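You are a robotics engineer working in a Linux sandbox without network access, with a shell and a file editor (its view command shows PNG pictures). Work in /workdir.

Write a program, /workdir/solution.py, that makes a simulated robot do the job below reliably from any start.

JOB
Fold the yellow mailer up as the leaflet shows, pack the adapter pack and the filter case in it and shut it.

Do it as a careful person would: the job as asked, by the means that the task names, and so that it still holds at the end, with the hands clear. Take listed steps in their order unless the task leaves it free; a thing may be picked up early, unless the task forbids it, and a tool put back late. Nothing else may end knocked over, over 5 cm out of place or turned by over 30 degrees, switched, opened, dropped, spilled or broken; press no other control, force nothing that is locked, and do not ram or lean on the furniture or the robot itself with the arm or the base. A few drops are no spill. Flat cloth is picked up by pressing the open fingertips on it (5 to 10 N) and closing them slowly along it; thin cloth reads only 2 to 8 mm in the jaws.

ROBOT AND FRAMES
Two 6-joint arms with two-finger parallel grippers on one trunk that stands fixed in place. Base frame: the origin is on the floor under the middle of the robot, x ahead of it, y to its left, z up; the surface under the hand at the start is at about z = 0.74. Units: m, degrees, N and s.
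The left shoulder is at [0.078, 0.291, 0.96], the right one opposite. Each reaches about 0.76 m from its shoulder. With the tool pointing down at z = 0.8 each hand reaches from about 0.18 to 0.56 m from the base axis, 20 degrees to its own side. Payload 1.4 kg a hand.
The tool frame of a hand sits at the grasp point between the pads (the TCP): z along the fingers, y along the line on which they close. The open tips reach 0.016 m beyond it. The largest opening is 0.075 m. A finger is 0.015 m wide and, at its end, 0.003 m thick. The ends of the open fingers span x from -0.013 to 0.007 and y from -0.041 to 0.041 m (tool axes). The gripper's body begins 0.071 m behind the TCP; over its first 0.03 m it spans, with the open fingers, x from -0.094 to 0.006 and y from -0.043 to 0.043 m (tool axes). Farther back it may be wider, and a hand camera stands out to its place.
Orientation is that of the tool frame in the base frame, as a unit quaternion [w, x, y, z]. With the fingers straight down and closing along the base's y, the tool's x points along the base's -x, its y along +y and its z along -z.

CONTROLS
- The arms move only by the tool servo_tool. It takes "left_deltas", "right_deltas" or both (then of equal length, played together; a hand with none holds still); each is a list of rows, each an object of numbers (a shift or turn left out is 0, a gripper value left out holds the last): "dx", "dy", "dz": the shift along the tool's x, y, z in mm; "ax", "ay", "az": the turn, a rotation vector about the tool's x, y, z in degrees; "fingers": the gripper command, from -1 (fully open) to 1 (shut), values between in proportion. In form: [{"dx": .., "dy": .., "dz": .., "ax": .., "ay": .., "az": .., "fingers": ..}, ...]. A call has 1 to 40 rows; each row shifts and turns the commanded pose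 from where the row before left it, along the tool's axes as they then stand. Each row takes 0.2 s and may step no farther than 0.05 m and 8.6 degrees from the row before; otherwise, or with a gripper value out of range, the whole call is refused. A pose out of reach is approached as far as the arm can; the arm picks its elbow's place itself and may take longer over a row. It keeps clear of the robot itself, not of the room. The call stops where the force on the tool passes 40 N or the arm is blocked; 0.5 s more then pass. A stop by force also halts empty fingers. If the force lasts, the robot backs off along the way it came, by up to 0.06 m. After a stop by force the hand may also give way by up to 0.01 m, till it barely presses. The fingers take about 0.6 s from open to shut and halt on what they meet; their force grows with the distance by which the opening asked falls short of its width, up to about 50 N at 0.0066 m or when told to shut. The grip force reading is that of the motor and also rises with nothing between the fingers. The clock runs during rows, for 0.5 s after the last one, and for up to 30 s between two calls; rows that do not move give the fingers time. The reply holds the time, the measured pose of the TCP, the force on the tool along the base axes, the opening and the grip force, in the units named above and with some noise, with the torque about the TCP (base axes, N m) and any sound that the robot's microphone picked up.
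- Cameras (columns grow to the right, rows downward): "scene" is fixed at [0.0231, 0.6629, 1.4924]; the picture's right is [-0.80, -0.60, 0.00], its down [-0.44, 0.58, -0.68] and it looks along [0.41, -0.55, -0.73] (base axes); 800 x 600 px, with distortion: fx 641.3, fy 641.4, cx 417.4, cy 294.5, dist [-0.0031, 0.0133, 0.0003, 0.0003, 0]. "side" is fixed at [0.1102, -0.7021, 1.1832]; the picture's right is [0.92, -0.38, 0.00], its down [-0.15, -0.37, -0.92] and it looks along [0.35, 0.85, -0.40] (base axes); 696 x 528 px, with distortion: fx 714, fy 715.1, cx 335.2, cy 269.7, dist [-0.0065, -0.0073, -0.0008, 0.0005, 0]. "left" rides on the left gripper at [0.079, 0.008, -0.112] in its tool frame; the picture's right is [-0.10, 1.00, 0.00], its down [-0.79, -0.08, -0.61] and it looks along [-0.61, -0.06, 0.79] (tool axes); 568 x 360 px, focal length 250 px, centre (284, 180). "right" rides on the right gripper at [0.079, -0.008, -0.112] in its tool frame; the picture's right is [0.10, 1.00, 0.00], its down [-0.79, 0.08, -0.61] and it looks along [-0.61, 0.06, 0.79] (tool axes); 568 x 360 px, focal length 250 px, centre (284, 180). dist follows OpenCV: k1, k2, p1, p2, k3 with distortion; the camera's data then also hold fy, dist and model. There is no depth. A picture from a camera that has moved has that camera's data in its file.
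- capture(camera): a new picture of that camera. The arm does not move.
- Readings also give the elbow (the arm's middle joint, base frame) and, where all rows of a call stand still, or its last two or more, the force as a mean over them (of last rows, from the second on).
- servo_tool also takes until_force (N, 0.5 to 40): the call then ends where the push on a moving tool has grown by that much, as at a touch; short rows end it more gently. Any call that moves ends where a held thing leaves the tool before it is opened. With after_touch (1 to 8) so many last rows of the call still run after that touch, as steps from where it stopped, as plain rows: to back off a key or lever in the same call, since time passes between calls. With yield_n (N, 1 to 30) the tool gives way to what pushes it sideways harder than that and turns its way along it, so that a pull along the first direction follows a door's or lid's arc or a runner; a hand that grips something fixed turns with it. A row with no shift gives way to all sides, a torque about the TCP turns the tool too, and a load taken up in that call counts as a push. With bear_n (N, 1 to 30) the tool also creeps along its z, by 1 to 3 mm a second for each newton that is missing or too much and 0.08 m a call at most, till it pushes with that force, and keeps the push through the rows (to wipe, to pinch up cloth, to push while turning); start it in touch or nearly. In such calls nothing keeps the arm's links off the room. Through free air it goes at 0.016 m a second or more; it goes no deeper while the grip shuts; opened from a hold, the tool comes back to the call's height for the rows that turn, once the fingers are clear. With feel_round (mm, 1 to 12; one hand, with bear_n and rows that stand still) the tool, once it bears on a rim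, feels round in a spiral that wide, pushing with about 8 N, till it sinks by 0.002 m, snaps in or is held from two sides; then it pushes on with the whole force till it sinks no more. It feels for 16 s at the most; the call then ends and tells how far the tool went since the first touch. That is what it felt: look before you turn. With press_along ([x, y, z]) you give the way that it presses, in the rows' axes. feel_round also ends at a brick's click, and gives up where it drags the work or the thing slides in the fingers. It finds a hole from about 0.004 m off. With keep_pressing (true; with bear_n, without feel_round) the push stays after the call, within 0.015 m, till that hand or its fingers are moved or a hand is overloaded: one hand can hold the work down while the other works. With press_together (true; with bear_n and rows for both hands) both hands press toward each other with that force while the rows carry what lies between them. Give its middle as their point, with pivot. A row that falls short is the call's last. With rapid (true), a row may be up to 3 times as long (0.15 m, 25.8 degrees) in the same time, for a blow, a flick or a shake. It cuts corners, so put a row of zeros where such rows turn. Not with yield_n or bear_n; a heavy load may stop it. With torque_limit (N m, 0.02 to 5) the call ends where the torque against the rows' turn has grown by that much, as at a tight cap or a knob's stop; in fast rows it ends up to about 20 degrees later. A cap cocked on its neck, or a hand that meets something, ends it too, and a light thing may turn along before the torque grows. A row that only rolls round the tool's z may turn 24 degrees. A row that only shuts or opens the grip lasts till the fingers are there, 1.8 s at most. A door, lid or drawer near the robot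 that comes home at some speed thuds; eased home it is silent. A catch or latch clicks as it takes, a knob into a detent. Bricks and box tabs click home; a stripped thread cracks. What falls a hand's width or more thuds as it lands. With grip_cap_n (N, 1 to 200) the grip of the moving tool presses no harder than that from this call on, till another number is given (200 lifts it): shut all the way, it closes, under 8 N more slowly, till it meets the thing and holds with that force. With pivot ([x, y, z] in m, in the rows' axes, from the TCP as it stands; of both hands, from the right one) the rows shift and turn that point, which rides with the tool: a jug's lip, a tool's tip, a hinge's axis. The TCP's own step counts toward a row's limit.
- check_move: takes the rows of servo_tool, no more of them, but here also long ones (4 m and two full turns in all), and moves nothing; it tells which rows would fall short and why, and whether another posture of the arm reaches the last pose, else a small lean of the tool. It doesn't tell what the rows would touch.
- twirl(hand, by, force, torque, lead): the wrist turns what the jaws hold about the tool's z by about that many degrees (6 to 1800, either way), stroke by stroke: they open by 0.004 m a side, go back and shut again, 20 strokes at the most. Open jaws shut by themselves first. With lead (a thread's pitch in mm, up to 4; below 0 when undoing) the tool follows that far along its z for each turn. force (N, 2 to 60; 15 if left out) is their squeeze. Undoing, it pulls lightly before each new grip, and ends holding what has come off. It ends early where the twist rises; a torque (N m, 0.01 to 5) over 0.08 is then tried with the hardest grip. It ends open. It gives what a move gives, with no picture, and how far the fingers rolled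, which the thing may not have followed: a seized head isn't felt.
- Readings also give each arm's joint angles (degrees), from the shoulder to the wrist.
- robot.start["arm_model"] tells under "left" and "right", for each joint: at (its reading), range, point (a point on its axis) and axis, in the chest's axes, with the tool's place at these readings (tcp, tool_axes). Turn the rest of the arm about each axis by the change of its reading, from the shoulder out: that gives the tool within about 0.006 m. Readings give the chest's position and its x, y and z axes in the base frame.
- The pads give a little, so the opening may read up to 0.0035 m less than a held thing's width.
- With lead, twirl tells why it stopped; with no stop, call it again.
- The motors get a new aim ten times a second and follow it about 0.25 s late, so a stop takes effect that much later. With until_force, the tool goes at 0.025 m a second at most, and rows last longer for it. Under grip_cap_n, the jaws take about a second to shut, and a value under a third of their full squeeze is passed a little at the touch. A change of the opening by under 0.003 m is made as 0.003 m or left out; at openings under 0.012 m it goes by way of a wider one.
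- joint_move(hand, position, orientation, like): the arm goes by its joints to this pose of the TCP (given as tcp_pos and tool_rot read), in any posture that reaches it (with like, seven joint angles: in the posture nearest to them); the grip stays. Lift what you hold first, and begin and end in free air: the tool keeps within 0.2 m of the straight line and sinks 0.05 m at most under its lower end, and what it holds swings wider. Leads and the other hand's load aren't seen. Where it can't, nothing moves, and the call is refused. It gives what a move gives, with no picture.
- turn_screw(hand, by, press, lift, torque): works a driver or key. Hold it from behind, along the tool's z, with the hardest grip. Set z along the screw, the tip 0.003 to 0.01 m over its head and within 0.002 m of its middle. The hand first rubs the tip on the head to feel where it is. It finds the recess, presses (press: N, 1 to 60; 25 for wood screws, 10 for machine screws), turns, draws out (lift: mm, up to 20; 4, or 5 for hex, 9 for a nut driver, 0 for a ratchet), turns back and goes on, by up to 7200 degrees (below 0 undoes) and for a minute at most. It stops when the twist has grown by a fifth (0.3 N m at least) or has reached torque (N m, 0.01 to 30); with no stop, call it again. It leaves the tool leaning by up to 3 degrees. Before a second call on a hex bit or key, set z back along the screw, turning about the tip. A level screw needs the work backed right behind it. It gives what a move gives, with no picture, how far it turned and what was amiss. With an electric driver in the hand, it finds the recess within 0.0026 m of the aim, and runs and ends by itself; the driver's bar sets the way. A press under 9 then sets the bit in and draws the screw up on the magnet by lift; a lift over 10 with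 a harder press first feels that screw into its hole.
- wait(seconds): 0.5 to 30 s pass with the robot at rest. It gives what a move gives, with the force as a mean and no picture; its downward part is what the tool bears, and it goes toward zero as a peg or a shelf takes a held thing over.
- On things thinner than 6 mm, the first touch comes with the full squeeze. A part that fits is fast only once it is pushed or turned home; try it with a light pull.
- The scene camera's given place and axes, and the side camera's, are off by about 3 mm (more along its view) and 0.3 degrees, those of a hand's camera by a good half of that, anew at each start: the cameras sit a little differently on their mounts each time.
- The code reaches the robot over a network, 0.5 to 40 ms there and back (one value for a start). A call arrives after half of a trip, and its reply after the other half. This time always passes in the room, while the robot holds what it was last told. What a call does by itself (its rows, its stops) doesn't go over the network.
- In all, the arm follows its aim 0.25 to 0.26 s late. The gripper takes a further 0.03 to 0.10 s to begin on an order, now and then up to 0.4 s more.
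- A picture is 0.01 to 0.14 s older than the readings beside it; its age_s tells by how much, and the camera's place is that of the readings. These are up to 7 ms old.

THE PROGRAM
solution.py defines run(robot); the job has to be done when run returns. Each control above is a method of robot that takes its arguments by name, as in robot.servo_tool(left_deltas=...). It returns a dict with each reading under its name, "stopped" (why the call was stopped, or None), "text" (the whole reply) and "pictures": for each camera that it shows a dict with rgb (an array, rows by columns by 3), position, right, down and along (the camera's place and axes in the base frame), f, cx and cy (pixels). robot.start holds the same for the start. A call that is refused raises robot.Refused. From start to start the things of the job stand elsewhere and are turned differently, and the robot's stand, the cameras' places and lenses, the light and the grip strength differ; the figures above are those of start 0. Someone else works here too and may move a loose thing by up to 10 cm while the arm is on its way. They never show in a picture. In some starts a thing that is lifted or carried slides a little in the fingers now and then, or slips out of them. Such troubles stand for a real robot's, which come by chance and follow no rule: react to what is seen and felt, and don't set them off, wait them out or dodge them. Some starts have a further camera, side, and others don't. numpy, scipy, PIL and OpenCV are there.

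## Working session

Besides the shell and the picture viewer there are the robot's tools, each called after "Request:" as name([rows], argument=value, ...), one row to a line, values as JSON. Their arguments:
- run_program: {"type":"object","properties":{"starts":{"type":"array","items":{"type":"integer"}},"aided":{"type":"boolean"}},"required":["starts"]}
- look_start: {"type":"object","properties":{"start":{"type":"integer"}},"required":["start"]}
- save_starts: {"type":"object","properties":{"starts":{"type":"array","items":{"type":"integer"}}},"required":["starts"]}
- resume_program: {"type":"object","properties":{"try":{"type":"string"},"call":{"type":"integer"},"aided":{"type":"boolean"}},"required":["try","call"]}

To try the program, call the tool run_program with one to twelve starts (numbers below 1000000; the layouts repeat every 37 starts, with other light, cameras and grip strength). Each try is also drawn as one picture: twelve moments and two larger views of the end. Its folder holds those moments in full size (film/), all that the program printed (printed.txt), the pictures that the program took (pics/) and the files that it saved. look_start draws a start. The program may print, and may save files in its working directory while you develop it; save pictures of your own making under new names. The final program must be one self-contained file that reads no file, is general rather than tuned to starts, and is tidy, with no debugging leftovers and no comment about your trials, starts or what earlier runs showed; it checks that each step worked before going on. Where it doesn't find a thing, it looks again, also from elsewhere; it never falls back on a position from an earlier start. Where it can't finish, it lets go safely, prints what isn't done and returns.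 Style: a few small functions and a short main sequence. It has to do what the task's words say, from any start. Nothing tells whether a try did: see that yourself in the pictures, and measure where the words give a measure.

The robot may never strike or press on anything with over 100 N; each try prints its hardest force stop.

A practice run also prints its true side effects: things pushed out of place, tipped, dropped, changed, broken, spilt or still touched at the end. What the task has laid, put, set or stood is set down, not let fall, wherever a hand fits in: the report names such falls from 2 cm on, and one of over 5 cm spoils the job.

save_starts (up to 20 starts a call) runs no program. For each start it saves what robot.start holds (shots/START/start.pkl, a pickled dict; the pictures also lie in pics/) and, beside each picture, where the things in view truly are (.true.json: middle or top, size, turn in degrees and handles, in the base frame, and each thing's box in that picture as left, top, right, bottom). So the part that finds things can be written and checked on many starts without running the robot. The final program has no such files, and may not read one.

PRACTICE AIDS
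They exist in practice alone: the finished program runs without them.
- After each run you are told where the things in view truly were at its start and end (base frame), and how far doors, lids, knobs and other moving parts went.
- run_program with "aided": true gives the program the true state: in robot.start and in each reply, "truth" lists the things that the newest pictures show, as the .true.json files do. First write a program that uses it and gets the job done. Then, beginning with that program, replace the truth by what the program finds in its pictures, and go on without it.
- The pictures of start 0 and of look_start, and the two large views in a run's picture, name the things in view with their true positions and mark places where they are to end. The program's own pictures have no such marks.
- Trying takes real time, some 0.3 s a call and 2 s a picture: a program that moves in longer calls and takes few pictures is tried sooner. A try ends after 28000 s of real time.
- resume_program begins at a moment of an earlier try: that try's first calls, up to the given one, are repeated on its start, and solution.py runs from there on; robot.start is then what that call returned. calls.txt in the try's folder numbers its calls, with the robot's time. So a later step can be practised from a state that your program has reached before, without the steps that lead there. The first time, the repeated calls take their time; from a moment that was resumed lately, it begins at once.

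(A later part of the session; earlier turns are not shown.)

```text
truly, parts that move: yellow mailer left front ear turns from 90 (shut) to 0 (open) degrees: -0 at the start, -9.6 to 142.4 on the way, 89.5 at the end; yellow mailer right front ear turns from 90 (shut) to 0 (open) degrees: -0 at the start, -9.6 to 143.1 on the way, 89.5 at the end; yellow mailer left outer wall turns from 90 (shut) to 0 (open) degrees: -0 at the start, -0.1 to 90.4 on the way, 89.6 at the end; yellow mailer front wall turns from 90 (shut) to 0 (open) degrees: 0 at the start, 0 to 139.5 on the way, 89.2 at the end; yellow mailer left wall top turns from 90 (shut) to 0 (open) degrees: 0 at the start, -0.5 to 98.8 on the way, 83.1 at the end; yellow mailer right inner wall turns from 90 (shut) to 0 (open) degrees: 0 at the start, 0 to 104.6 on the way, 97.4 at the end; yellow mailer left inner wall turns from 90 (shut) to 0 (open) degrees: 0 at the start, 0 to 110 on the way, 96.2 at the end; yellow mailer right wall top turns from 90 (shut) to 0 (open) degrees: 0 at the start, -0.6 to 99.5 on the way, 81.8 at the end
  solved 2.1 [5, 5] [405.3 109.   29.3] [406. 107.  29.]
slide the mailer within reach x2
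  solved 2.5 [5, 5] [393.1 138.   10.5] [394. 134.  10.]
fold the right lid wing x2

start 1491: the program ran to its end; ended at 635 s after 315 calls; force stops 0; side effects: none; picture: runs/100_start1491/film.png
truly, at the start (base frame, m): yellow mailer middle [0.353, 0.088, 0.741], turned -95.0 degrees; adapter pack middle [0.471, -0.262, 0.753], turned 155.0 degrees; yellow mailer inside top [0.357, 0.088, 0.743], turned -95.0 degrees; filter case middle [0.509, -0.18, 0.752], turned 155.0 degrees; yellow mailer front wall middle [0.267, 0.095, 0.741], turned to 0.0 degrees (shut 90.0, open 0.0); yellow mailer right inner wall middle [0.338, -0.098, 0.741], turned to 0.0 degrees (shut 90.0, open 0.0); yellow mailer left front ear middle [0.277, 0.205, 0.741], turned to -0.0 degrees (shut 90.0, open 0.0); yellow mailer left outer wall middle [0.363, 0.207, 0.741], turned to -0.0 degrees (shut 90.0, open 0.0); yellow mailer right wall top middle [0.34, -0.064, 0.741], turned to 0.0 degrees (shut 90.0, open 0.0); yellow mailer left wall top middle [0.366, 0.24, 0.741], turned to 0.0 degrees (shut 90.0, open 0.0); yellow mailer right outer wall middle [0.343, -0.031, 0.741], turned to -0.0 degrees (shut 90.0, open 0.0); goods tray middle [0.49, -0.221, 0.746], turned 155.0 degrees; yellow mailer back wall middle [0.44, 0.081, 0.741], turned to -0.0 degrees (shut 90.0, open 0.0); yellow mailer right front ear middle [0.259, -0.014, 0.741], turned to -0.0 degrees (shut 90.0, open 0.0); yellow mailer right back ear middle [0.429, -0.029, 0.741], turned to 0.0 degrees (shut 90.0, open 0.0); yellow mailer left back ear middle [0.448, 0.19, 0.741], turned to 0.0 degrees (shut 90.0, open 0.0)
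truly, at the end (base frame, m): yellow mailer middle [0.402, 0.153, 0.741], turned -79.0 degrees; adapter pack middle [0.396, 0.186, 0.752], turned 101.0 degrees; yellow mailer inside top [0.406, 0.154, 0.743], turned -79.0 degrees; filter case middle [0.404, 0.118, 0.751], turned 102.0 degrees; yellow mailer right wall top middle [0.418, 0.069, 0.803], turned to 81.9 degrees (shut 90.0, open 0.0); yellow mailer left wall top middle [0.386, 0.237, 0.803], turned to 83.5 degrees (shut 90.0, open 0.0); yellow mailer right front ear middle [0.386, 0.063, 0.771], turned to 89.5 degrees (shut 90.0, open 0.0); yellow mailer left front ear middle [0.354, 0.23, 0.771], turned to 89.5 degrees (shut 90.0, open 0.0); yellow mailer right outer wall middle [0.418, 0.066, 0.772], turned to 89.6 degrees (shut 90.0, open 0.0); yellow mailer right lid wing middle [0.416, 0.078, 0.778], turned to 91.5 degrees (shut 90.0, open 0.0); yellow mailer right inner wall middle [0.417, 0.073, 0.773], turned to 97.4 degrees (shut 90.0, open 0.0); yellow mailer left outer wall middle [0.385, 0.24, 0.772], turned to 89.6 degrees (shut 90.0, open 0.0); yellow mailer left lid wing middle [0.388, 0.227, 0.778], turned to 93.3 degrees (shut 90.0, open 0.0); yellow mailer left inner wall middle [0.386, 0.233, 0.773], turned to 95.8 degrees (shut 90.0, open 0.0); yellow mailer right back ear middle [0.448, 0.075, 0.77], turned to 89.5 degrees (shut 90.0, open 0.0); yellow mailer left back ear middle [0.416, 0.242, 0.77], turned to 89.5 degrees (shut 90.0, open 0.0)
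truly, parts that move: yellow mailer front wall turns from 90 (shut) to 0 (open) degrees: 0 at the start, 0 to 137.8 on the way, 89.2 at the end; yellow mailer right inner wall turns from 90 (shut) to 0 (open) degrees: 0 at the start, 0 to 104.8 on the way, 97.4 at the end; yellow mailer left front ear turns from 90 (shut) to 0 (open) degrees: -0 at the start, -6.1 to 145.1 on the way, 89.5 at the end; yellow mailer left outer wall turns from 90 (shut) to 0 (open) degrees: -0 at the start, -0.1 to 90.4 on the way, 89.6 at the end; yellow mailer right wall top turns from 90 (shut) to 0 (open) degrees: 0 at the start, -0.4 to 99.5 on the way, 81.9 at the end; yellow mailer left wall top turns from 90 (shut) to 0 (open) degrees: 0 at the start, -0.4 to 98.8 on the way, 83.5 at the end; yellow mailer right outer wall turns from 90 (shut) to 0 (open) degrees: -0 at the start, -0.1 to 90.4 on the way, 89.6 at the end; yellow mailer back wall turns from 90 (shut) to 0 (open) degrees: -0 at the start, -0.3 to 153.7 on the way, 91.2 at the end
  solved 1.6 [5, 5] [350.2  85.   -5.4] [353.  88.  -5.]
slide the mailer within reach x4
  solved 2.6 [5, 5] [385.6 134.7   6.9] [390. 140.   7.]

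start 1493: the program ran to its end; ended at 442 s after 226 calls; force stops 0; side effects: none; picture: runs/100_start1493/film.png
truly, at the start (base frame, m): yellow mailer middle [0.33, 0.175, 0.741], turned -123.0 degrees; adapter pack middle [0.526, -0.135, 0.753], turned -90.0 degrees; yellow mailer inside top [0.333, 0.173, 0.743], turned -123.0 degrees; filter case middle [0.436, -0.136, 0.752], turned -90.0 degrees; yellow mailer front wall middle [0.257, 0.223, 0.741], turned to 0.0 degrees (shut 90.0, open 0.0); yellow mailer left front ear middle [0.319, 0.314, 0.741], turned to -0.0 degrees (shut 90.0, open 0.0); yellow mailer left outer wall middle [0.395, 0.275, 0.741], turned to -0.0 degrees (shut 90.0, open 0.0); yellow mailer left wall top middle [0.414, 0.303, 0.741], turned to 0.0 degrees (shut 90.0, open 0.0); yellow mailer right outer wall middle [0.264, 0.076, 0.741], turned to -0.0 degrees (shut 90.0, open 0.0); yellow mailer left inner wall middle [0.432, 0.331, 0.741], turned to 0.0 degrees (shut 90.0, open 0.0); yellow mailer right wall top middle [0.245, 0.048, 0.741], turned to 0.0 degrees (shut 90.0, open 0.0); yellow mailer back wall middle [0.402, 0.127, 0.741], turned to -0.0 degrees (shut 90.0, open 0.0); yellow mailer left back ear middle [0.462, 0.22, 0.741], turned to 0.0 degrees (shut 90.0, open 0.0); yellow mailer right inner wall middle [0.227, 0.02, 0.741], turned to 0.0 degrees (shut 90.0, open 0.0); yellow mailer right back ear middle [0.341, 0.036, 0.741], turned to 0.0 degrees (shut 90.0, open 0.0); yellow mailer lid middle [0.474, 0.08, 0.741], turned to -0.0 degrees (shut 90.0, open 0.0)
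truly, at the end (base frame, m): yellow mailer middle [0.36, 0.165, 0.741], turned -73.0 degrees; adapter pack middle [0.526, -0.135, 0.753], turned -90.0 degrees; yellow mailer inside top [0.363, 0.166, 0.743], turned -73.0 degrees; filter case middle [0.436, -0.136, 0.752], turned -90.0 degrees; yellow mailer left inner wall middle [0.331, 0.261, 0.809], turned to 71.5 degrees (shut 90.0, open 0.0); yellow mailer left wall top middle [0.323, 0.286, 0.792], turned to 31.7 degrees (shut 90.0, open 0.0); yellow mailer left lid wing middle [0.416, 0.285, 0.854], turned to -12.4 degrees (shut 90.0, open 0.0); yellow mailer left front ear middle [0.301, 0.238, 0.773], turned to 85.8 degrees (shut 90.0, open 0.0); yellow mailer right front ear middle [0.351, 0.072, 0.773], turned to 86.7 degrees (shut 90.0, open 0.0); yellow mailer left outer wall middle [0.329, 0.268, 0.765], turned to 51.0 degrees (shut 90.0, open 0.0); yellow mailer left back ear middle [0.372, 0.26, 0.776], turned to 83.8 degrees (shut 90.0, open 0.0); yellow mailer right lid wing middle [0.468, 0.094, 0.855], turned to 0.1 degrees (shut 90.0, open 0.0); yellow mailer right back ear middle [0.423, 0.09, 0.776], turned to 79.4 degrees (shut 90.0, open 0.0); yellow mailer right wall top middle [0.403, 0.018, 0.742], turned to 0.3 degrees (shut 90.0, open 0.0); yellow mailer right outer wall middle [0.394, 0.051, 0.742], turned to 0.6 degrees (shut 90.0, open 0.0); yellow mailer right inner wall middle [0.413, -0.014, 0.743], turned to 0.5 degrees (shut 90.0, open 0.0)
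truly, parts that move: yellow mailer front wall turns from 90 (shut) to 0 (open) degrees: 0 at the start, 0 to 139.7 on the way, 83.3 at the end; yellow mailer left front ear turns from 90 (shut) to 0 (open) degrees: -0 at the start, -10 to 144.3 on the way, 85.8 at the end; yellow mailer left outer wall turns from 90 (shut) to 0 (open) degrees: -0 at the start, -0.3 to 90.5 on the way, 51 at the end; yellow mailer left wall top turns from 90 (shut) to 0 (open) degrees: 0 at the start, -0.5 to 66.7 on the way, 31.7 at the end; yellow mailer right outer wall turns from 90 (shut) to 0 (open) degrees: -0 at the start, -0.1 to 3.7 on the way, 0.6 at the end; yellow mailer left inner wall turns from 90 (shut) to 0 (open) degrees: 0 at the start, 0 to 125.4 on the way, 71.5 at the end; yellow mailer right wall top turns from 90 (shut) to 0 (open) degrees: 0 at the start, -0.6 to 0.3 on the way, 0.3 at the end; yellow mailer back wall turns from 90 (shut) to 0 (open) degrees: -0 at the start, -0.2 to 149.5 on the way, 76.8 at the end
  solved 2.2 [5, 5] [335.8 176.6 -33.7] [330. 175. -33.]
slide the mailer within reach x3
  solved 2.2 [5, 5] [394.9 158.5   9.5] [388. 156.  10.]
  !KEY 201 roll_side left  ow 3: the arm would meet the other arm; short by 0.008 m and 1.0 degrees)
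  !KEY 202 roll_side left  ow 1: the arm would meet the other arm; short by 0.016 m and 3.0 degrees)
  !KEY 203 roll_side left  ow 1: the arm would meet the other arm; short by 0.023 m and 4.0 degrees)
  !KEY 204 roll_side left  ow 1: the arm would meet the other arm; short by 0.024 m and 4.0 degrees)
  !KEY 205 roll_side left  ow 1: the arm would meet the other arm; short by 0.022 m and 4.0 degrees)
  !KEY 206 roll_side left  ow 1: the arm would meet the other arm; short by 0.022 m and 4.0 degrees)
  !KEY 207 roll_side left  ow 1: the arm would meet the other arm; short by 0.022 m and 4.0 degrees)
  !KEY 208 roll_side left  ow 1: the arm would meet the other arm; short by 0.022 m and 4.0 degrees)
lock the left side: a pose is out of reach
  !KEY 209 back_off left  ow 6: the arm would meet the other arm; short by 0.004 m and 0.0 degrees)
  !KEY 210 back_off left  ow 1: the arm would meet the other arm; short by 0.026 m and 0.0 degrees)
  !KEY 216 tip_up_by_front left  ow 7: the arm would meet the robot's body; short by 0.02 m and 0.0 degrees)
  !KEY 217 tip_up_by_front left  ow 1: the arm would meet the robot's body; short by 0.05 m and 0.0 degrees)
  !KEY 218 tip_up_by_front left  ow 1: the arm would meet the robot's body; short by 0.049 m and 0.0 degrees)
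  !KEY 219 tip_up_by_front left  ow 1: the arm would meet the robot's body; short by 0.049 m and 0.0 degrees)
  !KEY 220 tip_up_by_front left  ow 1: the arm would meet the robot's body; short by 0.047 m and 0.0 degrees)
  !KEY 221 tip_up_by_front left  ow 1: the arm would meet the robot's body; short by 0.051 m and 0.0 degrees)
lock the left side: a pose is out of reach
lock the left side x3
ENDED Failed('could not lock the left side') ['job:90', 'lock_sides:1484', 'achieve:97', 'achieve:1450']

start 1494: the program ran to its end; ended at 665 s after 331 calls; force stops 0; side effects: none; picture: runs/100_start1494/film.png
truly, at the start (base frame, m): yellow mailer middle [0.306, 0.061, 0.741], turned -64.0 degrees; adapter pack middle [0.251, -0.255, 0.753], turned 80.0 degrees; yellow mailer inside top [0.31, 0.063, 0.743], turned -64.0 degrees; filter case middle [0.34, -0.271, 0.752], turned 80.0 degrees; goods tray middle [0.295, -0.263, 0.746], turned 80.0 degrees; yellow mailer front wall middle [0.228, 0.023, 0.741], turned to 0.0 degrees (shut 90.0, open 0.0); yellow mailer left front ear middle [0.181, 0.122, 0.741], turned to -0.0 degrees (shut 90.0, open 0.0); yellow mailer right front ear middle [0.278, -0.075, 0.741], turned to -0.0 degrees (shut 90.0, open 0.0); yellow mailer left outer wall middle [0.254, 0.168, 0.741], turned to -0.0 degrees (shut 90.0, open 0.0); yellow mailer back wall middle [0.384, 0.099, 0.741], turned to -0.0 degrees (shut 90.0, open 0.0); yellow mailer right outer wall middle [0.359, -0.046, 0.741], turned to -0.0 degrees (shut 90.0, open 0.0); yellow mailer left wall top middle [0.239, 0.198, 0.741], turned to 0.0 degrees (shut 90.0, open 0.0); yellow mailer right wall top middle [0.374, -0.076, 0.741], turned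 to 0.0 degrees (shut 90.0, open 0.0); yellow mailer left back ear middle [0.334, 0.197, 0.741], turned to 0.0 degrees (shut 90.0, open 0.0); yellow mailer right back ear middle [0.432, 0.0, 0.741], turned to 0.0 degrees (shut 90.0, open 0.0); yellow mailer right inner wall middle [0.388, -0.106, 0.741], turned to 0.0 degrees (shut 90.0, open 0.0)
truly, at the end (base frame, m): yellow mailer middle [0.405, 0.142, 0.741], turned -79.0 degrees; adapter pack middle [0.397, 0.178, 0.752], turned 102.0 degrees; yellow mailer inside top [0.409, 0.142, 0.743], turned -79.0 degrees; filter case middle [0.411, 0.104, 0.751], turned 100.0 degrees; yellow mailer right wall top middle [0.421, 0.058, 0.803], turned to 82.2 degrees (shut 90.0, open 0.0); yellow mailer left wall top middle [0.389, 0.225, 0.803], turned to 84.1 degrees (shut 90.0, open 0.0); yellow mailer right front ear middle [0.389, 0.052, 0.771], turned to 89.5 degrees (shut 90.0, open 0.0); yellow mailer left front ear middle [0.357, 0.219, 0.771], turned to 89.5 degrees (shut 90.0, open 0.0); yellow mailer right outer wall middle [0.421, 0.055, 0.772], turned to 89.6 degrees (shut 90.0, open 0.0); yellow mailer right lid wing middle [0.42, 0.066, 0.778], turned to 89.0 degrees (shut 90.0, open 0.0); yellow mailer left outer wall middle [0.388, 0.228, 0.772], turned to 89.6 degrees (shut 90.0, open 0.0); yellow mailer right inner wall middle [0.42, 0.062, 0.773], turned to 97.1 degrees (shut 90.0, open 0.0); yellow mailer left inner wall middle [0.39, 0.221, 0.773], turned to 95.1 degrees (shut 90.0, open 0.0); yellow mailer left lid wing middle [0.392, 0.214, 0.778], turned to 99.5 degrees (shut 90.0, open 0.0); yellow mailer right back ear middle [0.451, 0.064, 0.77], turned to 89.5 degrees (shut 90.0, open 0.0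); yellow mailer left back ear middle [0.419, 0.231, 0.77], turned to 89.5 degrees (shut 90.0, open 0.0)
truly, parts that move: yellow mailer front wall turns from 90 (shut) to 0 (open) degrees: 0 at the start, 0 to 140.7 on the way, 89.2 at the end; yellow mailer left front ear turns from 90 (shut) to 0 (open) degrees: -0 at the start, -12.1 to 141 on the way, 89.5 at the end; yellow mailer right front ear turns from 90 (shut) to 0 (open) degrees: -0 at the start, -12.1 to 139 on the way, 89.5 at the end; yellow mailer left outer wall turns from 90 (shut) to 0 (open) degrees: -0 at the start, -0 to 90.4 on the way, 89.6 at the end; yellow mailer back wall turns from 90 (shut) to 0 (open) degrees: -0 at the start, -0.7 to 153.2 on the way, 91.2 at the end; yellow mailer right outer wall turns from 90 (shut) to 0 (open) degrees: -0 at the start, -0.1 to 90.4 on the way, 89.6 at the end; yellow mailer left wall top turns from 90 (shut) to 0 (open) degrees: 0 at the start, -0.3 to 98.8 on the way, 84.1 at the end; yellow mailer right wall top turns from 90 (shut) to 0 (open) degrees: 0 at the start, -0.6 to 99.3 on the way, 82.2 at the end
  solved 1.8 [5, 5] [303.2  59.9  26.3] [306.  61.  26.]
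slide the mailer within reach x3
  solved 2.5 [5, 5] [338.5 145.4   9.1] [342. 145.   9.]
slide the mailer within reach x2

start 1496: the program ran to its end; ended at 593 s after 290 calls; force stops 0; side effects: none; picture: runs/100_start1496/film.png
truly, at the start (base frame, m): yellow mailer middle [0.337, 0.166, 0.741], turned -92.0 degrees; adapter pack middle [0.298, -0.19, 0.753], turned 34.0 degrees; yellow mailer inside top [0.341, 0.166, 0.743], turned -92.0 degrees; filter case middle [0.349, -0.264, 0.752], turned 34.0 degrees; yellow mailer back wall middle [0.424, 0.162, 0.741], turned to -0.0 degrees (shut 90.0, open 0.0); yellow mailer front wall middle [0.251, 0.17, 0.741], turned to 0.0 degrees (shut 90.0, open 0.0); yellow mailer left outer wall middle [0.342, 0.285, 0.741], turned to -0.0 degrees (shut 90.0, open 0.0); yellow mailer left back ear middle [0.428, 0.272, 0.741], turned to 0.0 degrees (shut 90.0, open 0.0); yellow mailer left front ear middle [0.256, 0.28, 0.741], turned to -0.0 degrees (shut 90.0, open 0.0); yellow mailer right outer wall middle [0.332, 0.047, 0.741], turned to -0.0 degrees (shut 90.0, open 0.0); yellow mailer left wall top middle [0.344, 0.319, 0.741], turned to 0.0 degrees (shut 90.0, open 0.0); yellow mailer right back ear middle [0.418, 0.053, 0.741], turned to 0.0 degrees (shut 90.0, open 0.0); yellow mailer right front ear middle [0.247, 0.06, 0.741], turned to -0.0 degrees (shut 90.0, open 0.0); yellow mailer lid middle [0.51, 0.159, 0.741], turned to -0.0 degrees (shut 90.0, open 0.0); goods tray middle [0.323, -0.227, 0.746], turned 34.0 degrees; yellow mailer right wall top middle [0.331, 0.013, 0.741], turned to 0.0 degrees (shut 90.0, open 0.0)
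truly, at the end (base frame, m): yellow mailer middle [0.403, 0.143, 0.741], turned -80.0 degrees; adapter pack middle [0.393, 0.178, 0.752], turned -78.0 degrees; filter case middle [0.409, 0.111, 0.751], turned 12.0 degrees; yellow mailer right wall top middle [0.418, 0.059, 0.803], turned to 82.7 degrees (shut 90.0, open 0.0); yellow mailer left wall top middle [0.388, 0.226, 0.803], turned to 83.9 degrees (shut 90.0, open 0.0); yellow mailer right front ear middle [0.387, 0.053, 0.771], turned to 89.5 degrees (shut 90.0, open 0.0); yellow mailer left front ear middle [0.356, 0.221, 0.771], turned to 89.5 degrees (shut 90.0, open 0.0); yellow mailer right outer wall middle [0.419, 0.056, 0.772], turned to 89.6 degrees (shut 90.0, open 0.0); yellow mailer right lid wing middle [0.417, 0.067, 0.778], turned to 90.4 degrees (shut 90.0, open 0.0); yellow mailer right inner wall middle [0.418, 0.063, 0.773], turned to 96.6 degrees (shut 90.0, open 0.0); yellow mailer left outer wall middle [0.387, 0.23, 0.772], turned to 89.6 degrees (shut 90.0, open 0.0); yellow mailer left lid wing middle [0.39, 0.218, 0.778], turned to 92.0 degrees (shut 90.0, open 0.0); yellow mailer left inner wall middle [0.388, 0.223, 0.773], turned to 95.4 degrees (shut 90.0, open 0.0); yellow mailer right back ear middle [0.449, 0.064, 0.77], turned to 89.5 degrees (shut 90.0, open 0.0); yellow mailer lid middle [0.403, 0.143, 0.8], turned to 91.2 degrees (shut 90.0, open 0.0); yellow mailer front wall middle [0.347, 0.132, 0.772], turned to 89.2 degrees (shut 90.0, open 0.0)
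truly, parts that move: yellow mailer back wall turns from 90 (shut) to 0 (open) degrees: -0 at the start, -0.3 to 155.1 on the way, 91.2 at the end; yellow mailer front wall turns from 90 (shut) to 0 (open) degrees: 0 at the start, 0 to 140.1 on the way, 89.2 at the end; yellow mailer left outer wall turns from 90 (shut) to 0 (open) degrees: -0 at the start, -0.1 to 90.4 on the way, 89.6 at the end; yellow mailer left back ear turns from 90 (shut) to 0 (open) degrees: 0 at the start, -55 to 142.9 on the way, 89.5 at the end; yellow mailer left front ear turns from 90 (shut) to 0 (open) degrees: -0 at the start, -10.8 to 142.5 on the way, 89.5 at the end; yellow mailer right outer wall turns from 90 (shut) to 0 (open) degrees: -0 at the start, -0.1 to 90.4 on the way, 89.6 at the end; yellow mailer left wall top turns from 90 (shut) to 0 (open) degrees: 0 at the start, -0.5 to 99.3 on the way, 83.9 at the end; yellow mailer right back ear turns from 90 (shut) to 0 (open) degrees: 0 at the start, -55 to 139.9 on the way, 89.5 at the end
  solved 2.6 [5, 5] [336.7 163.   -3.1] [337. 166.  -2.]
slide the mailer within reach x2
  solved 2.4 [5, 5] [394.7 136.1  10.4] [397. 142.  11.]
```

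```bash
cd /workdir; awk '/ACT pack the filter case 1/{f=1} /MARK.*pack_goods/{f=0} f' runs/100_start1505/log.txt | cut -c1-200 | head -40; grep -n "call\|289\|288" runs/100_start1505/calls.txt | sed -n 1,6p | cut -c1-300
```

```text
ACT pack the filter case 1
277 find_good:1198 R[-45,471,240][2,0,0]w75F[-2,0,0]   
278 find_good:1199 capture  
  good fil [ 346.9 -143.2  125.2] [ 358. -142.   34.]
279 can_reach:629 check_move  
280 pick:1246 R[-106,278,108][2,0,1]w75F[0,-1,1]   
281 pick:1247 capture  
  good fil [ 344.3 -140.7  124.5] [ 358. -142.   34.]
282 grip:1233 R[-93,269,9][2,1,0]w75F[-2,0,2]   
283 grip:1234 R[-93,268,9][1,0,0]w55F[0,0,0]  fil=(358,-142,753,-56,0) 
284 bring:1297 R[-94,269,38][1,1,-1]w55F[1,1,-5]  fil=(357,-142,781,-56,0) 
285 bring:1298 R[3,155,40][0,0,0]w55F[-3,-4,0]  fil=(432,-14,783,-80,0) 
286 survey:754 L[-56,169,169][-1,-1,-1]w0F[0,1,-1]  fil=(433,-14,783,-80,0) 
287 survey:755 capture  
  seen 0.40 0.86 [389.5 142.   10.3] [-13.5   6.    0.3] 
288 bring:1302 R[4,156,83][1,1,-2]w55F[1,1,-5]  fil=(431,-15,824,-80,1) 
289 set_in:1276 R[6,35,70][1,0,12]w32F[-4,-7,0]  fil=(423,103,751,95,180) 
  !STOP 289 set_in stopped in row 4 (right hand): the held thing left the tool; the commanded pose is now the measured 
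290 back_off:668 L[-83,173,210][0,1,-1]w20F[0,1,-2]   
291 back_off:668 R[-33,23,200][0,0,0]w20F[-4,-9,-3]   
292 survey:754 L[-54,170,171][0,1,1]w0F[1,0,0] R[-54,171,169][0,1,-1]w0F[2,2,0]   
293 survey:755 capture  
294 survey:755 capture  
  seen 0.42 0.77 [390.5 141.1  11. ] [-12.5   5.1   1. ] 
295 park:656 R[-117,342,200][0,0,0]w0F[-6,-1,-2]   
296 see_packed:1190 L[-20,10,130][0,0,0]w75F[-3,1,0]   
297 see_packed:1191 capture  
  good fil [411.8 109.6  94.8] [423. 103. 185.]
298 see_packed:1192 L[-55,170,170][0,0,0]w0F[-1,1,-3]   
MARK (4, 'pack the filter case') call 298 t=569.7 real=788
162:162 289.2 s servo_tool
288:288 551.5 s servo_tool
289:289 553.2 s servo_tool
```

```bash
cd /workdir && awk '/MARK.*fold_all_ears/{f=1} f' runs/100_start1493/log.txt | grep -v '!KEY' | cut -c1-210 | head -62
```

```text
MARK (3, 'fold_all_ears') call 159 t=329.5 real=474
ACT lock the left side 1
160 tip_up_by_front:1073 L[-1,238,38][-1,0,-2]w0F[-2,-1,2] R[-60,34,31][0,-1,2]w40F[0,1,2]  bw=75 lid=-1 
161 tip_up_by_front:1075 R[-73,38,82][-2,3,-3]w2F[1,0,0]  fw=53 M=(384,151,12,50,6) 
162 tip_up_by_front:1076 L[3,192,26][3,4,-4]w0F[2,5,-3]  low=3 lwt=1 liw=1 M=(386,143,11,47,6) 
163 tip_up_by_front:1077 L[4,191,13][4,4,-2]w0F[0,2,1] R[-58,39,31][-1,4,2]w2F[0,-4,5]  fw=90 low=10 lwt=7 liw=6 M=(387,148,11,1,1) 
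164 tip_up_by_front:1078 R[-59,41,27][9,-7,13]w2F[-2,-6,17]  M=(387,148,11,1,0) 
165 roll_side:1106 L[-13,88,100][0,2,-2]w0F[1,2,-2]  bw=74 lfe=89 lbe=88 low=86 
166 roll_side:1110 L[5,78,66][4,3,-1]w55F[0,4,3]  lfe=90 lbe=93 low=90 lwt=38 liw=12 M=(387,148,11,0,0) 
167 roll_side:1110 L[-3,78,56][7,-3,10]w32F[-1,5,11]  bw=75 lfe=92 lbe=100 lwt=67 liw=27 
168 roll_side:1110 L[5,73,44][12,-2,7]w28F[-3,2,8]  lfe=93 lbe=93 lwt=46 liw=96 
169 roll_side:1111 L[12,75,25][12,0,8]w26F[-8,2,18]  bw=76 lfe=90 lbe=89 lwt=43 liw=114 
170 roll_side:1113 L[13,84,26][13,-6,7]w10F[2,-3,2]  lbe=90 lwt=51 liw=125 M=(387,148,11,1,0) 
171 roll_side:1115 L[11,82,20][36,-17,18]w23F[1,0,14]  bw=78 lbe=89 low=89 lwt=49 liw=112 M=(387,148,11,0,0) 
172 roll_side:1118 L[12,78,23][12,-5,4]w23F[0,1,0]  fw=92 lwt=50 M=(386,149,11,1,1) 
173 roll_side:1113 L[10,88,23][10,-2,4]w8F[5,-3,0]  bw=79 lbe=90 low=90 lwt=56 liw=123 M=(385,150,12,1,1) 
174 roll_side:1115 L[5,89,15][41,-14,18]w10F[2,0,14]  fw=91 bw=80 lwt=57 liw=122 M=(385,150,12,0,0) 
175 roll_side:1118 L[0,83,18][0,0,-1]w14F[2,-1,0]  bw=81 lwt=54 liw=120 M=(383,151,13,1,0) 
176 roll_side:1113 L[1,90,18][1,0,-1]w8F[2,-4,0]  lwt=57 liw=123 M=(382,153,13,1,0) 
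177 roll_side:1115 L[-6,91,11][41,-16,18]w9F[0,-2,20]  lwt=60 liw=119 M=(382,154,12,0,0) 
178 roll_side:1118 L[-1,84,18][-1,1,-1]w14F[0,0,-2]  lwt=54 liw=121 M=(382,154,12,1,0) 
179 fold_side:1129 L[1,83,17][1,-2,0]w26F[-1,-2,2]  lbe=89 lwt=52 liw=114 M=(382,154,12,0,0) 
180 fold_side:1130 L[-25,148,103][0,1,-2]w26F[1,-1,0]  lfe=87 lbe=79 low=51 lwt=32 liw=72 M=(382,154,12,1,0) 
181 fold_side:1129 R[-57,37,27][-1,2,-2]w40F[1,0,-1]  fw=83 lfe=86 M=(382,154,12,0,0) 
182 fold_side:1130 R[-56,89,98][0,-1,-1]w40F[4,4,-1]   
183 survey:754 L[-58,172,169][-3,2,-1]w0F[1,0,0] R[-55,171,170][0,1,0]w0F[0,-2,-2]   
184 survey:755 capture  
185 survey:755 capture  
  seen 0.34 0.90 [387.6 157.4  12.8] [5.6 3.4 0.8] low=-38/51
ACT lock the left side 2
186 tip_up_by_front:1073 L[-1,238,38][-1,0,-2]w0F[0,-1,2] R[-59,36,31][1,1,2]w40F[-1,0,3]   
187 tip_up_by_front:1075 R[-73,38,82][-2,3,-3]w2F[-1,0,0]  fw=54 bw=80 M=(380,152,13,51,5) 
188 tip_up_by_front:1076 L[-3,189,27][-3,2,-3]w0F[1,3,-4]  M=(379,152,13,51,5) 
189 tip_up_by_front:1077 L[-3,189,14][-3,2,-1]w0F[0,0,1] R[-56,35,30][1,0,1]w2F[-4,-4,3]  fw=90 bw=79 lbe=78 low=50 M=(381,157,13,1,0) 
190 tip_up_by_front:1078 R[-58,35,28][11,-12,13]w2F[-2,-4,15]  M=(381,157,13,0,0) 
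191 roll_side:1106 L[-14,86,102][-1,-1,0]w0F[2,3,-1]  llw=-12 
192 roll_side:1110 L[13,72,83][11,-3,16]w56F[3,4,9]  bw=86 lid=0 lfe=87 lbe=142 low=63 lwt=48 liw=70 M=(385,154,11,0,0) 
193 roll_side:1110 L[16,74,72][25,-7,25]w34F[2,1,12]  bw=84 lbe=133 low=61 lwt=47 liw=71 
194 roll_side:1110 L[35,57,64][41,-18,28]w28F[1,0,14]  bw=86 lfe=88 lbe=144 low=64 lwt=44 liw=74 
195 roll_side:1111 L[56,52,57][56,-23,40]w30F[-10,-1,31]  lid=-5 lbe=143 lwt=42 liw=76 
196 roll_side:1113 L[58,66,59][58,-24,40]w0F[4,-1,14]  bw=85 lid=-3 lbe=140 lwt=41 liw=77 
197 roll_side:1115 L[57,88,53][80,-13,50]w0F[-4,5,37]  bw=84 lid=-6 lfe=87 lbe=138 low=63 lwt=40 liw=78 
198 roll_side:1118 L[59,77,59][59,-6,40]w14F[7,5,15]  bw=82 lfe=88 lbe=136 low=64 lwt=39 
199 roll_side:1113 L[59,81,58][59,-9,39]w0F[6,3,16]  bw=83 lid=-4 lbe=143 low=67 lwt=38 
200 roll_side:1115 L[56,92,52][89,-14,54]w0F[-2,4,37]  lid=-5 lbe=144 low=68 
201 roll_side:1118 L[57,85,53][57,2,34]w8F[6,3,22]  bw=82 low=69 lwt=36 liw=79 
202 roll_side:1118 L[57,83,53][57,0,34]w11F[5,4,23]   
203 roll_side:1118 L[57,82,54][57,-1,35]w14F[8,4,17]  low=70 
204 roll_side:1118 L[57,81,54][57,-2,35]w14F[10,4,17]  M=(384,154,11,0,0) 
205 roll_side:1118 L[57,81,54][57,-2,35]w14F[8,4,17]   
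206 roll_side:1118 L[57,81,54][57,-2,35]w14F[9,4,17]   
207 roll_side:1118 L[57,81,54][57,-2,35]w14F[9,4,18]  lbe=145 lwt=35 
208 roll_side:1118 L[57,81,54][57,-2,35]w14F[8,5,17]   
209 back_off:668 L[54,77,74][51,-2,-126]w34F[6,1,-1]  fw=92 bw=77 lid=-1 lfe=89 lbe=114 low=63 row=1 M=(379,156,13,3,2) 
210 back_off:668 L[52,78,74][49,-2,-126]w34F[4,2,0]  lbe=113 M=(379,156,13,2,2) 
211 back_off:668 L[2,80,197][0,0,-3]w34F[0,0,-3]  lfe=88 lbe=84 liw=72 rbe=79 M=(359,165,16,0,0) 
212 back_off:668 R[-66,32,199][-1,0,-1]w23F[-4,-4,-3]  fw=83 lfe=86 low=51 lwt=32 M=(360,165,17,0,0) 
213 survey:754 L[-68,132,148][0,1,-2]w75F[-2,-1,-1] R[-72,129,148][0,0,-2]w75F[2,1,1]   
214 survey:755 capture  
215 survey:755 capture  
  seen 0.44 0.91 [365.6 166.9  16.7] [ 5.6  1.9 -0.3] low=-28/51
ACT lock the left side 3
```

```bash
cd /workdir && grep -l "bring stopped\|set_in stopped\|turn_good stopped" runs/*/log.txt; f=$(grep -l "bring stopped" runs/*/log.txt | tail -1); grep -B8 -A32 "bring stopped" $f | cut -c1-170; ls $(dirname $f) | grep -v pic; cat $(dirname $f)/printed.txt | cut -c1-200 | tail -5
```

```text
runs/074_start8/log.txt
runs/081_start10/log.txt
runs/100_start1505/log.txt
  good ada [ 427.5 -175.4  163.8] [ 429. -177.  -16.]
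194 can_reach:626 check_move  
195 pick:1229 R[-36,303,108][-2,0,1]w75F[1,-1,1]   
196 pick:1230 capture  
  good ada [ 429.5 -175.   164.5] [ 429. -177.  -16.]
197 grip:1216 R[-17,310,9][0,-1,0]w75F[-1,-1,1]   
198 grip:1217 R[-17,311,9][0,0,0]w52F[0,1,0]  ada=(430,-175,753,-105,0) 
199 bring:1280 R[-16,311,39][1,0,0]w39F[-1,0,2]  ada=(432,-175,753,-106,0) 
  !STOP 199 bring stopped in row 1 (right hand): the held thing left the tool; the commanded pose is now the measured 
200 back_off:665 L[-85,173,211][0,0,0]w20F[0,0,-1]   
201 back_off:665 R[-50,294,199][0,1,-1]w20F[0,0,-2]   
202 survey:750 L[-56,168,170][-1,-2,0]w0F[-1,0,1] R[-55,171,172][0,1,2]w0F[0,1,1]   
203 survey:751 capture  
204 survey:751 capture  
  seen 0.50 0.94 [392.1 133.2  10.4] [-1.9  2.2  0.4] 
205 park:653 R[-117,340,200][-1,-1,0]w0F[-5,-2,-2]   
206 see_packed:1173 L[-19,11,129][1,1,-1]w75F[-5,3,0]   
207 see_packed:1174 capture  
  good ada None [ 432. -175.  -16.]
208 see_packed:1175 L[-55,170,170][0,0,0]w0F[2,-1,1]   
ACT pack the adapter pack 2
209 find_good:1181 R[-47,462,240][-1,-1,0]w75F[2,0,1]   
210 find_good:1182 capture  
  good ada [ 429.6 -173.9  163. ] [ 432. -175.  -16.]
211 can_reach:626 check_move  
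212 pick:1229 R[-32,301,109][0,-1,1]w75F[0,-1,1]   
213 pick:1230 capture  
  good ada [ 431.7 -174.2  163.8] [ 432. -175.  -16.]
214 grip:1216 R[-12,310,9][1,0,0]w75F[-2,0,0]   
215 grip:1217 R[-13,310,9][1,-1,0]w52F[1,0,0]  ada=(432,-174,753,-106,0) 
216 bring:1280 R[-14,310,37][-1,-1,-2]w52F[2,0,-4]  ada=(430,-175,781,-106,0) 
217 bring:1281 R[5,156,41][2,1,1]w52F[-2,-4,0]  ada=(421,-21,786,-79,0) 
218 survey:750 L[-56,170,170][-1,0,0]w0F[1,-1,0]  ada=(421,-21,785,-79,0) 
219 survey:751 capture  
  seen 0.46 0.94 [391.4 132.8  10.8] [-2.6  1.8  0.8] 
220 bring:1285 R[4,156,83][1,1,-2]w52F[1,1,-3]  ada=(421,-23,827,-79,1) 
221 set_in:1259 R[4,-32,58][-1,3,0]w52F[1,1,1]  ada=(385,161,803,-79,11) 
222 set_in:1262 R[2,-34,14][-3,1,1]w52F[1,0,0]  ada=(385,162,758,-79,11) 
223 set_in:1264 R[3,-34,13][-2,1,0]w61F[1,1,1]  ada=(384,163,752,-79,0) 
224 set_in:1265 R[-30,155,117][0,0,-3]w72F[5,5,0]   
225 survey:750 L[-55,170,171][0,0,1]w0F[-1,1,-1] R[-55,171,171][0,1,1]w39F[-3,-4,-1]   
calls.txt
film
film.png
log.txt
printed.txt
solution.py
slide the mailer within reach x2
  solved 1.8 [5, 5] [396.4 137.   14.5] [398. 134.  14.]
  !STOP 199 bring stopped in row 1 (right hand): the held thing left the tool; the commanded pose is now the measured 
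pack the adapter pack: the arm stopped: stopped in row 1 (right hand): the held thing left the tool; the commanded pose is now the measured one
pack the adapter pack x2
```

View /workdir/runs/100_start1493/film.png

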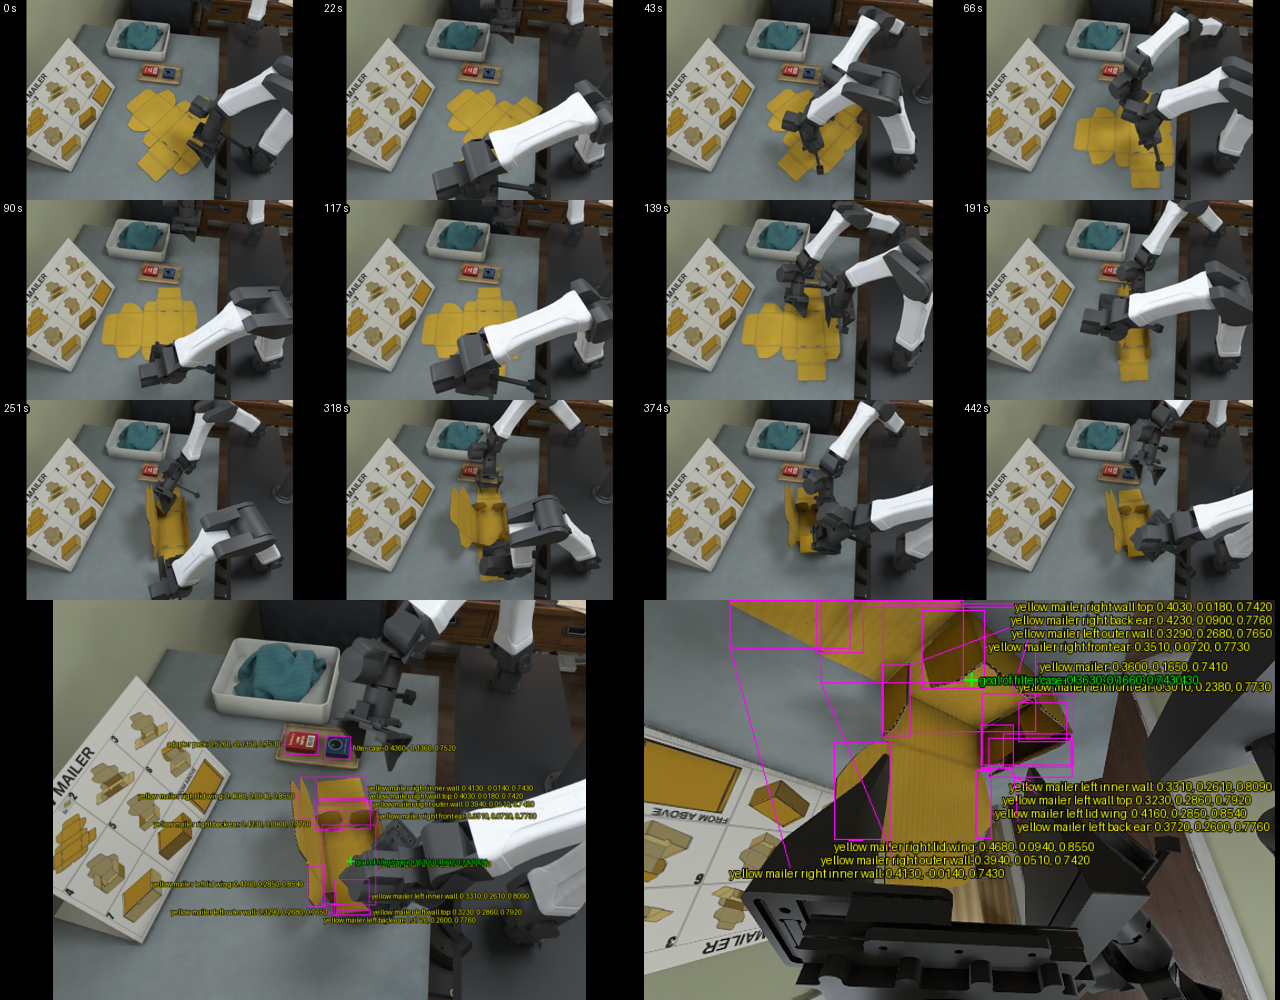

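```bash
cd /workdir && awk '/ACT fold the back wall/{f=1} /MARK.*fold_all_ears/{f=0} f' runs/100_start1493/log.txt | grep -v 'capture' | cut -c1-190; for d in runs/099_* runs/100_*; do echo -n "$d "; awk '/ACT lock the left side 1/{exit} {for(i=1;i<=NF;i++) if($i ~ /^bw=/ && $i !~ /\//) {v=substr($i,4)+0; if(v>m)m=v; last=v}} /seen/&&/bw=/{for(i=1;i<=NF;i++) if($i ~ /^bw=/) s=s" "$i} END{print m,last,s}' $d/log.txt; done
```

```text
ACT fold the back wall 1
107 raise_back_wall:965 L[250,68,55][-3,-3,-6]w75F[-5,-2,2] R[-61,53,31][-2,1,2]w40F[0,1,1]   
108 raise_back_wall:967 R[-80,54,67][-4,2,-4]w3F[0,0,2]  fw=46 M=(386,155,9,45,1) 
109 raise_back_wall:968 L[251,28,39][-2,-1,-2]w75F[4,1,-1]   
110 raise_back_wall:969 R[-60,53,77][-2,1,-2]w40F[-1,0,-2]  fw=83 bw=1 lid=1 M=(387,155,9,2,2) 
111 raise_back_wall:970 R[-46,121,84][-1,1,-1]w0F[-5,-3,1]   
112 raise_back_wall:971 R[-20,78,11][0,0,0]w0F[-1,-1,1]   
113 raise_back_wall:971 R[-25,81,-2][22,-27,23]w0F[-2,-3,20]  bw=3 lid=2 M=(387,155,9,0,0) 
114 raise_back_wall:972 L[20,26,198][5,0,1]w75F[6,3,0]  bw=95 lid=7 row=1 M=(383,157,11,0,0) 
115 raise_back_wall:973 wait bw=96 
116 raise_back_wall:974 L[220,28,121][-2,1,-1]w75F[-7,-2,2]  bw=41 lid=0 
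117 raise_back_wall:975 R[-1,184,16][-1,-1,-1]w70F[4,2,-2]  M=(383,157,11,1,0) 
118 fold_back_wall:986 R[0,186,10][0,1,0]w70F[0,0,2]   
119 fold_back_wall:986 R[-7,187,-3][23,-25,23]w70F[0,-1,21]  row=0 
120 fold_back_wall:987 L[15,30,78][-2,-2,3]w75F[-4,0,4]  bw=132 lid=1 rwt=-1 riw=1 M=(383,157,11,0,0) 
121 fold_back_wall:989 L[5,30,63][20,-9,19]w74F[6,5,19]  bw=142 lbe=-7 rbe=-7 
122 fold_back_wall:990 wait bw=150 lbe=-34 rbe=-34 M=(382,157,11,0,0) 
123 fold_back_wall:991 L[58,32,86][-1,1,1]w75F[-5,-2,1]  bw=91 tf=-1 lbe=-16 rbe=-16 rwt=0 M=(382,157,11,1,0) 
124 fold_back_wall:992 L[-1,176,86][-1,1,-4]w0F[3,2,-2]   
125 lift_off:905 R[-2,184,102][-2,-1,0]w70F[0,0,-3]  riw=0 
126 survey:754 L[-70,131,148][0,1,-2]w75F[2,2,1] R[-71,130,150][-1,0,0]w74F[-1,-1,-2]   
  seen 0.77 0.91 [388.3 158.5  11.2] [6.3 1.5 0.2] fw=84/83 bw=90/91 lfe=-1/-0 lbe=-15/-16 rfe=-1/-0 rbe=-15/-16
MARK (1, 'fold the back wall') call 128 t=226.7 real=324
MARK (2, 'raise_walls') call 128 t=226.7 real=324
ACT fold the right ears 1
129 fold_ears:1042 L[-1,185,9][-1,0,-2]w69F[-1,-1,2]   
130 fold_ears:1042 L[-6,184,2][5,-16,14]w69F[-1,6,28]  M=(383,157,12,1,0) 
131 fold_ear:1024 R[91,159,39][1,-1,-1]w0F[-9,-1,3]   
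132 fold_ear:1026 R[26,55,15][-4,1,-2]w0F[2,2,-5]  bw=81 rbe=135 
133 fold_ear:1027 wait M=(383,156,12,1,0) 
134 fold_ear:1028 R[20,141,47][1,1,-3]w0F[2,2,-2]  rbe=80 
135 fold_ear:1024 R[-88,162,38][0,2,-2]w0F[6,0,-4]   
136 fold_ear:1026 R[-29,54,15][2,1,2]w0F[2,0,0]  fw=78 liw=1 rfe=146 M=(384,156,12,1,0) 
137 fold_ear:1027 wait rfe=147 M=(383,156,12,0,0) 
138 fold_ear:1028 R[-19,139,49][0,-1,-1]w0F[0,1,-2]  rfe=87 
139 lift_off:905 L[0,183,102][0,-2,-1]w69F[0,0,-2]  liw=0 M=(384,156,12,1,0) 
140 survey:754 L[-68,131,149][0,2,-1]w75F[2,0,1] R[-70,130,148][-1,0,-2]w75F[0,0,-2]   
  seen 0.64 0.92 [390.  158.   11.6] [ 6.   2.  -0.4] fw=79/78 bw=82/81 lfe=0/-0 lbe=-13/-16 rfe=89/87 rbe=81/80
MARK (2, 'fold the right ears') call 142 t=275.8 real=391
ACT fold the left ears 1
143 fold_ears:1042 R[2,184,12][2,-1,2]w72F[-1,-1,1]   
144 fold_ears:1042 R[-4,188,-2][25,-23,23]w72F[2,-1,20]   
145 fold_ear:1024 L[88,161,39][-2,1,-1]w0F[-3,-4,3]   
146 fold_ear:1026 L[24,56,12][-5,1,-3]w0F[-1,3,3]  bw=62 lbe=122 
147 fold_ear:1027 wait  
148 fold_ear:1028 L[18,139,48][-2,-1,-2]w0F[-1,-2,-1]  lbe=72 
149 fold_ear:1024 L[-87,160,40][0,0,0]w0F[-1,0,2]   
150 fold_ear:1026 L[-29,54,11][3,1,-2]w0F[-1,1,0]  fw=80 bw=67 lfe=144 
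151 fold_ear:1027 wait  
152 fold_ear:1028 L[-19,139,48][0,-1,-2]w0F[0,0,-2]  lfe=86 
153 right_back_wall:1036 L[95,70,52][5,5,4]w0F[4,14,5]  bw=64 row=4 M=(385,155,11,6,4) 
154 right_back_wall:1037 L[62,65,54][6,1,6]w0F[-1,7,6]  bw=92 lid=-2 llw=-29 row=3 riw=1 M=(385,155,11,5,3) 
155 right_back_wall:1038 L[2,176,87][2,1,-3]w0F[2,2,-2]  llw=-13 row=0 riw=0 M=(385,155,11,1,0) 
156 lift_off:905 R[1,184,101][1,-1,-2]w72F[0,0,-2]   
157 survey:754 L[-69,131,149][1,1,-1]w75F[3,0,1] R[-71,129,148][-1,-1,-2]w75F[3,1,0]   
  seen 0.68 0.93 [391.9 158.4  11.3] [6.9 3.4 0.3] fw=81/80 bw=74/92 lfe=86/86 lbe=74/72 rfe=86/87 rbe=80/80
MARK (2, 'fold the left ears') call 159 t=329.5 real=474
runs/099_start1110 155 92  bw=93/94 bw=83/83 bw=92/92
runs/099_start1111 154 92  bw=94/96 bw=83/81 bw=93/92
runs/099_start1112  0  bw=2/-0 bw=1/0 bw=1/0
runs/099_start1115 155 92  bw=93/95 bw=85/84 bw=93/92
runs/099_start1116 153 92  bw=92/94 bw=82/82 bw=92/92
runs/099_start1117 155 92  bw=93/94 bw=84/84 bw=93/92
runs/099_start1119 155 92  bw=93/94 bw=84/84 bw=93/92
runs/099_start1122 155 92  bw=93/94 bw=85/85 bw=93/92
runs/099_start1132   
runs/099_start1134 154 92  bw=92/92 bw=82/82 bw=92/92
runs/099_start1138 154 92  bw=94/97 bw=83/82 bw=93/92
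runs/099_start1143 154 92  bw=92/93 bw=84/84 bw=92/92
runs/100_start1112 152 92  bw=91/94 bw=83/82 bw=92/92
runs/100_start1132 155 92  bw=93/94 bw=85/84 bw=92/92
runs/100_start1483 154 92  bw=92/94 bw=83/82 bw=93/92
runs/100_start1490 153 92  bw=92/92 bw=83/83 bw=93/92
runs/100_start1491 154 92  bw=92/94 bw=83/83 bw=93/92
runs/100_start1493 150 92  bw=90/91 bw=82/81 bw=74/92
runs/100_start1494 153 92  bw=91/94 bw=83/83 bw=92/92
runs/100_start1496 155 92  bw=93/94 bw=86/85 bw=93/92
runs/100_start1505 154 92  bw=92/92 bw=84/84 bw=92/92
runs/100_start1509 155 92  bw=94/101 bw=86/84 bw=94/92
runs/100_start1515 154 92  bw=93/95 bw=83/82 bw=93/92
runs/100_start1516 155 92  bw=93/94 bw=84/84 bw=93/92
```

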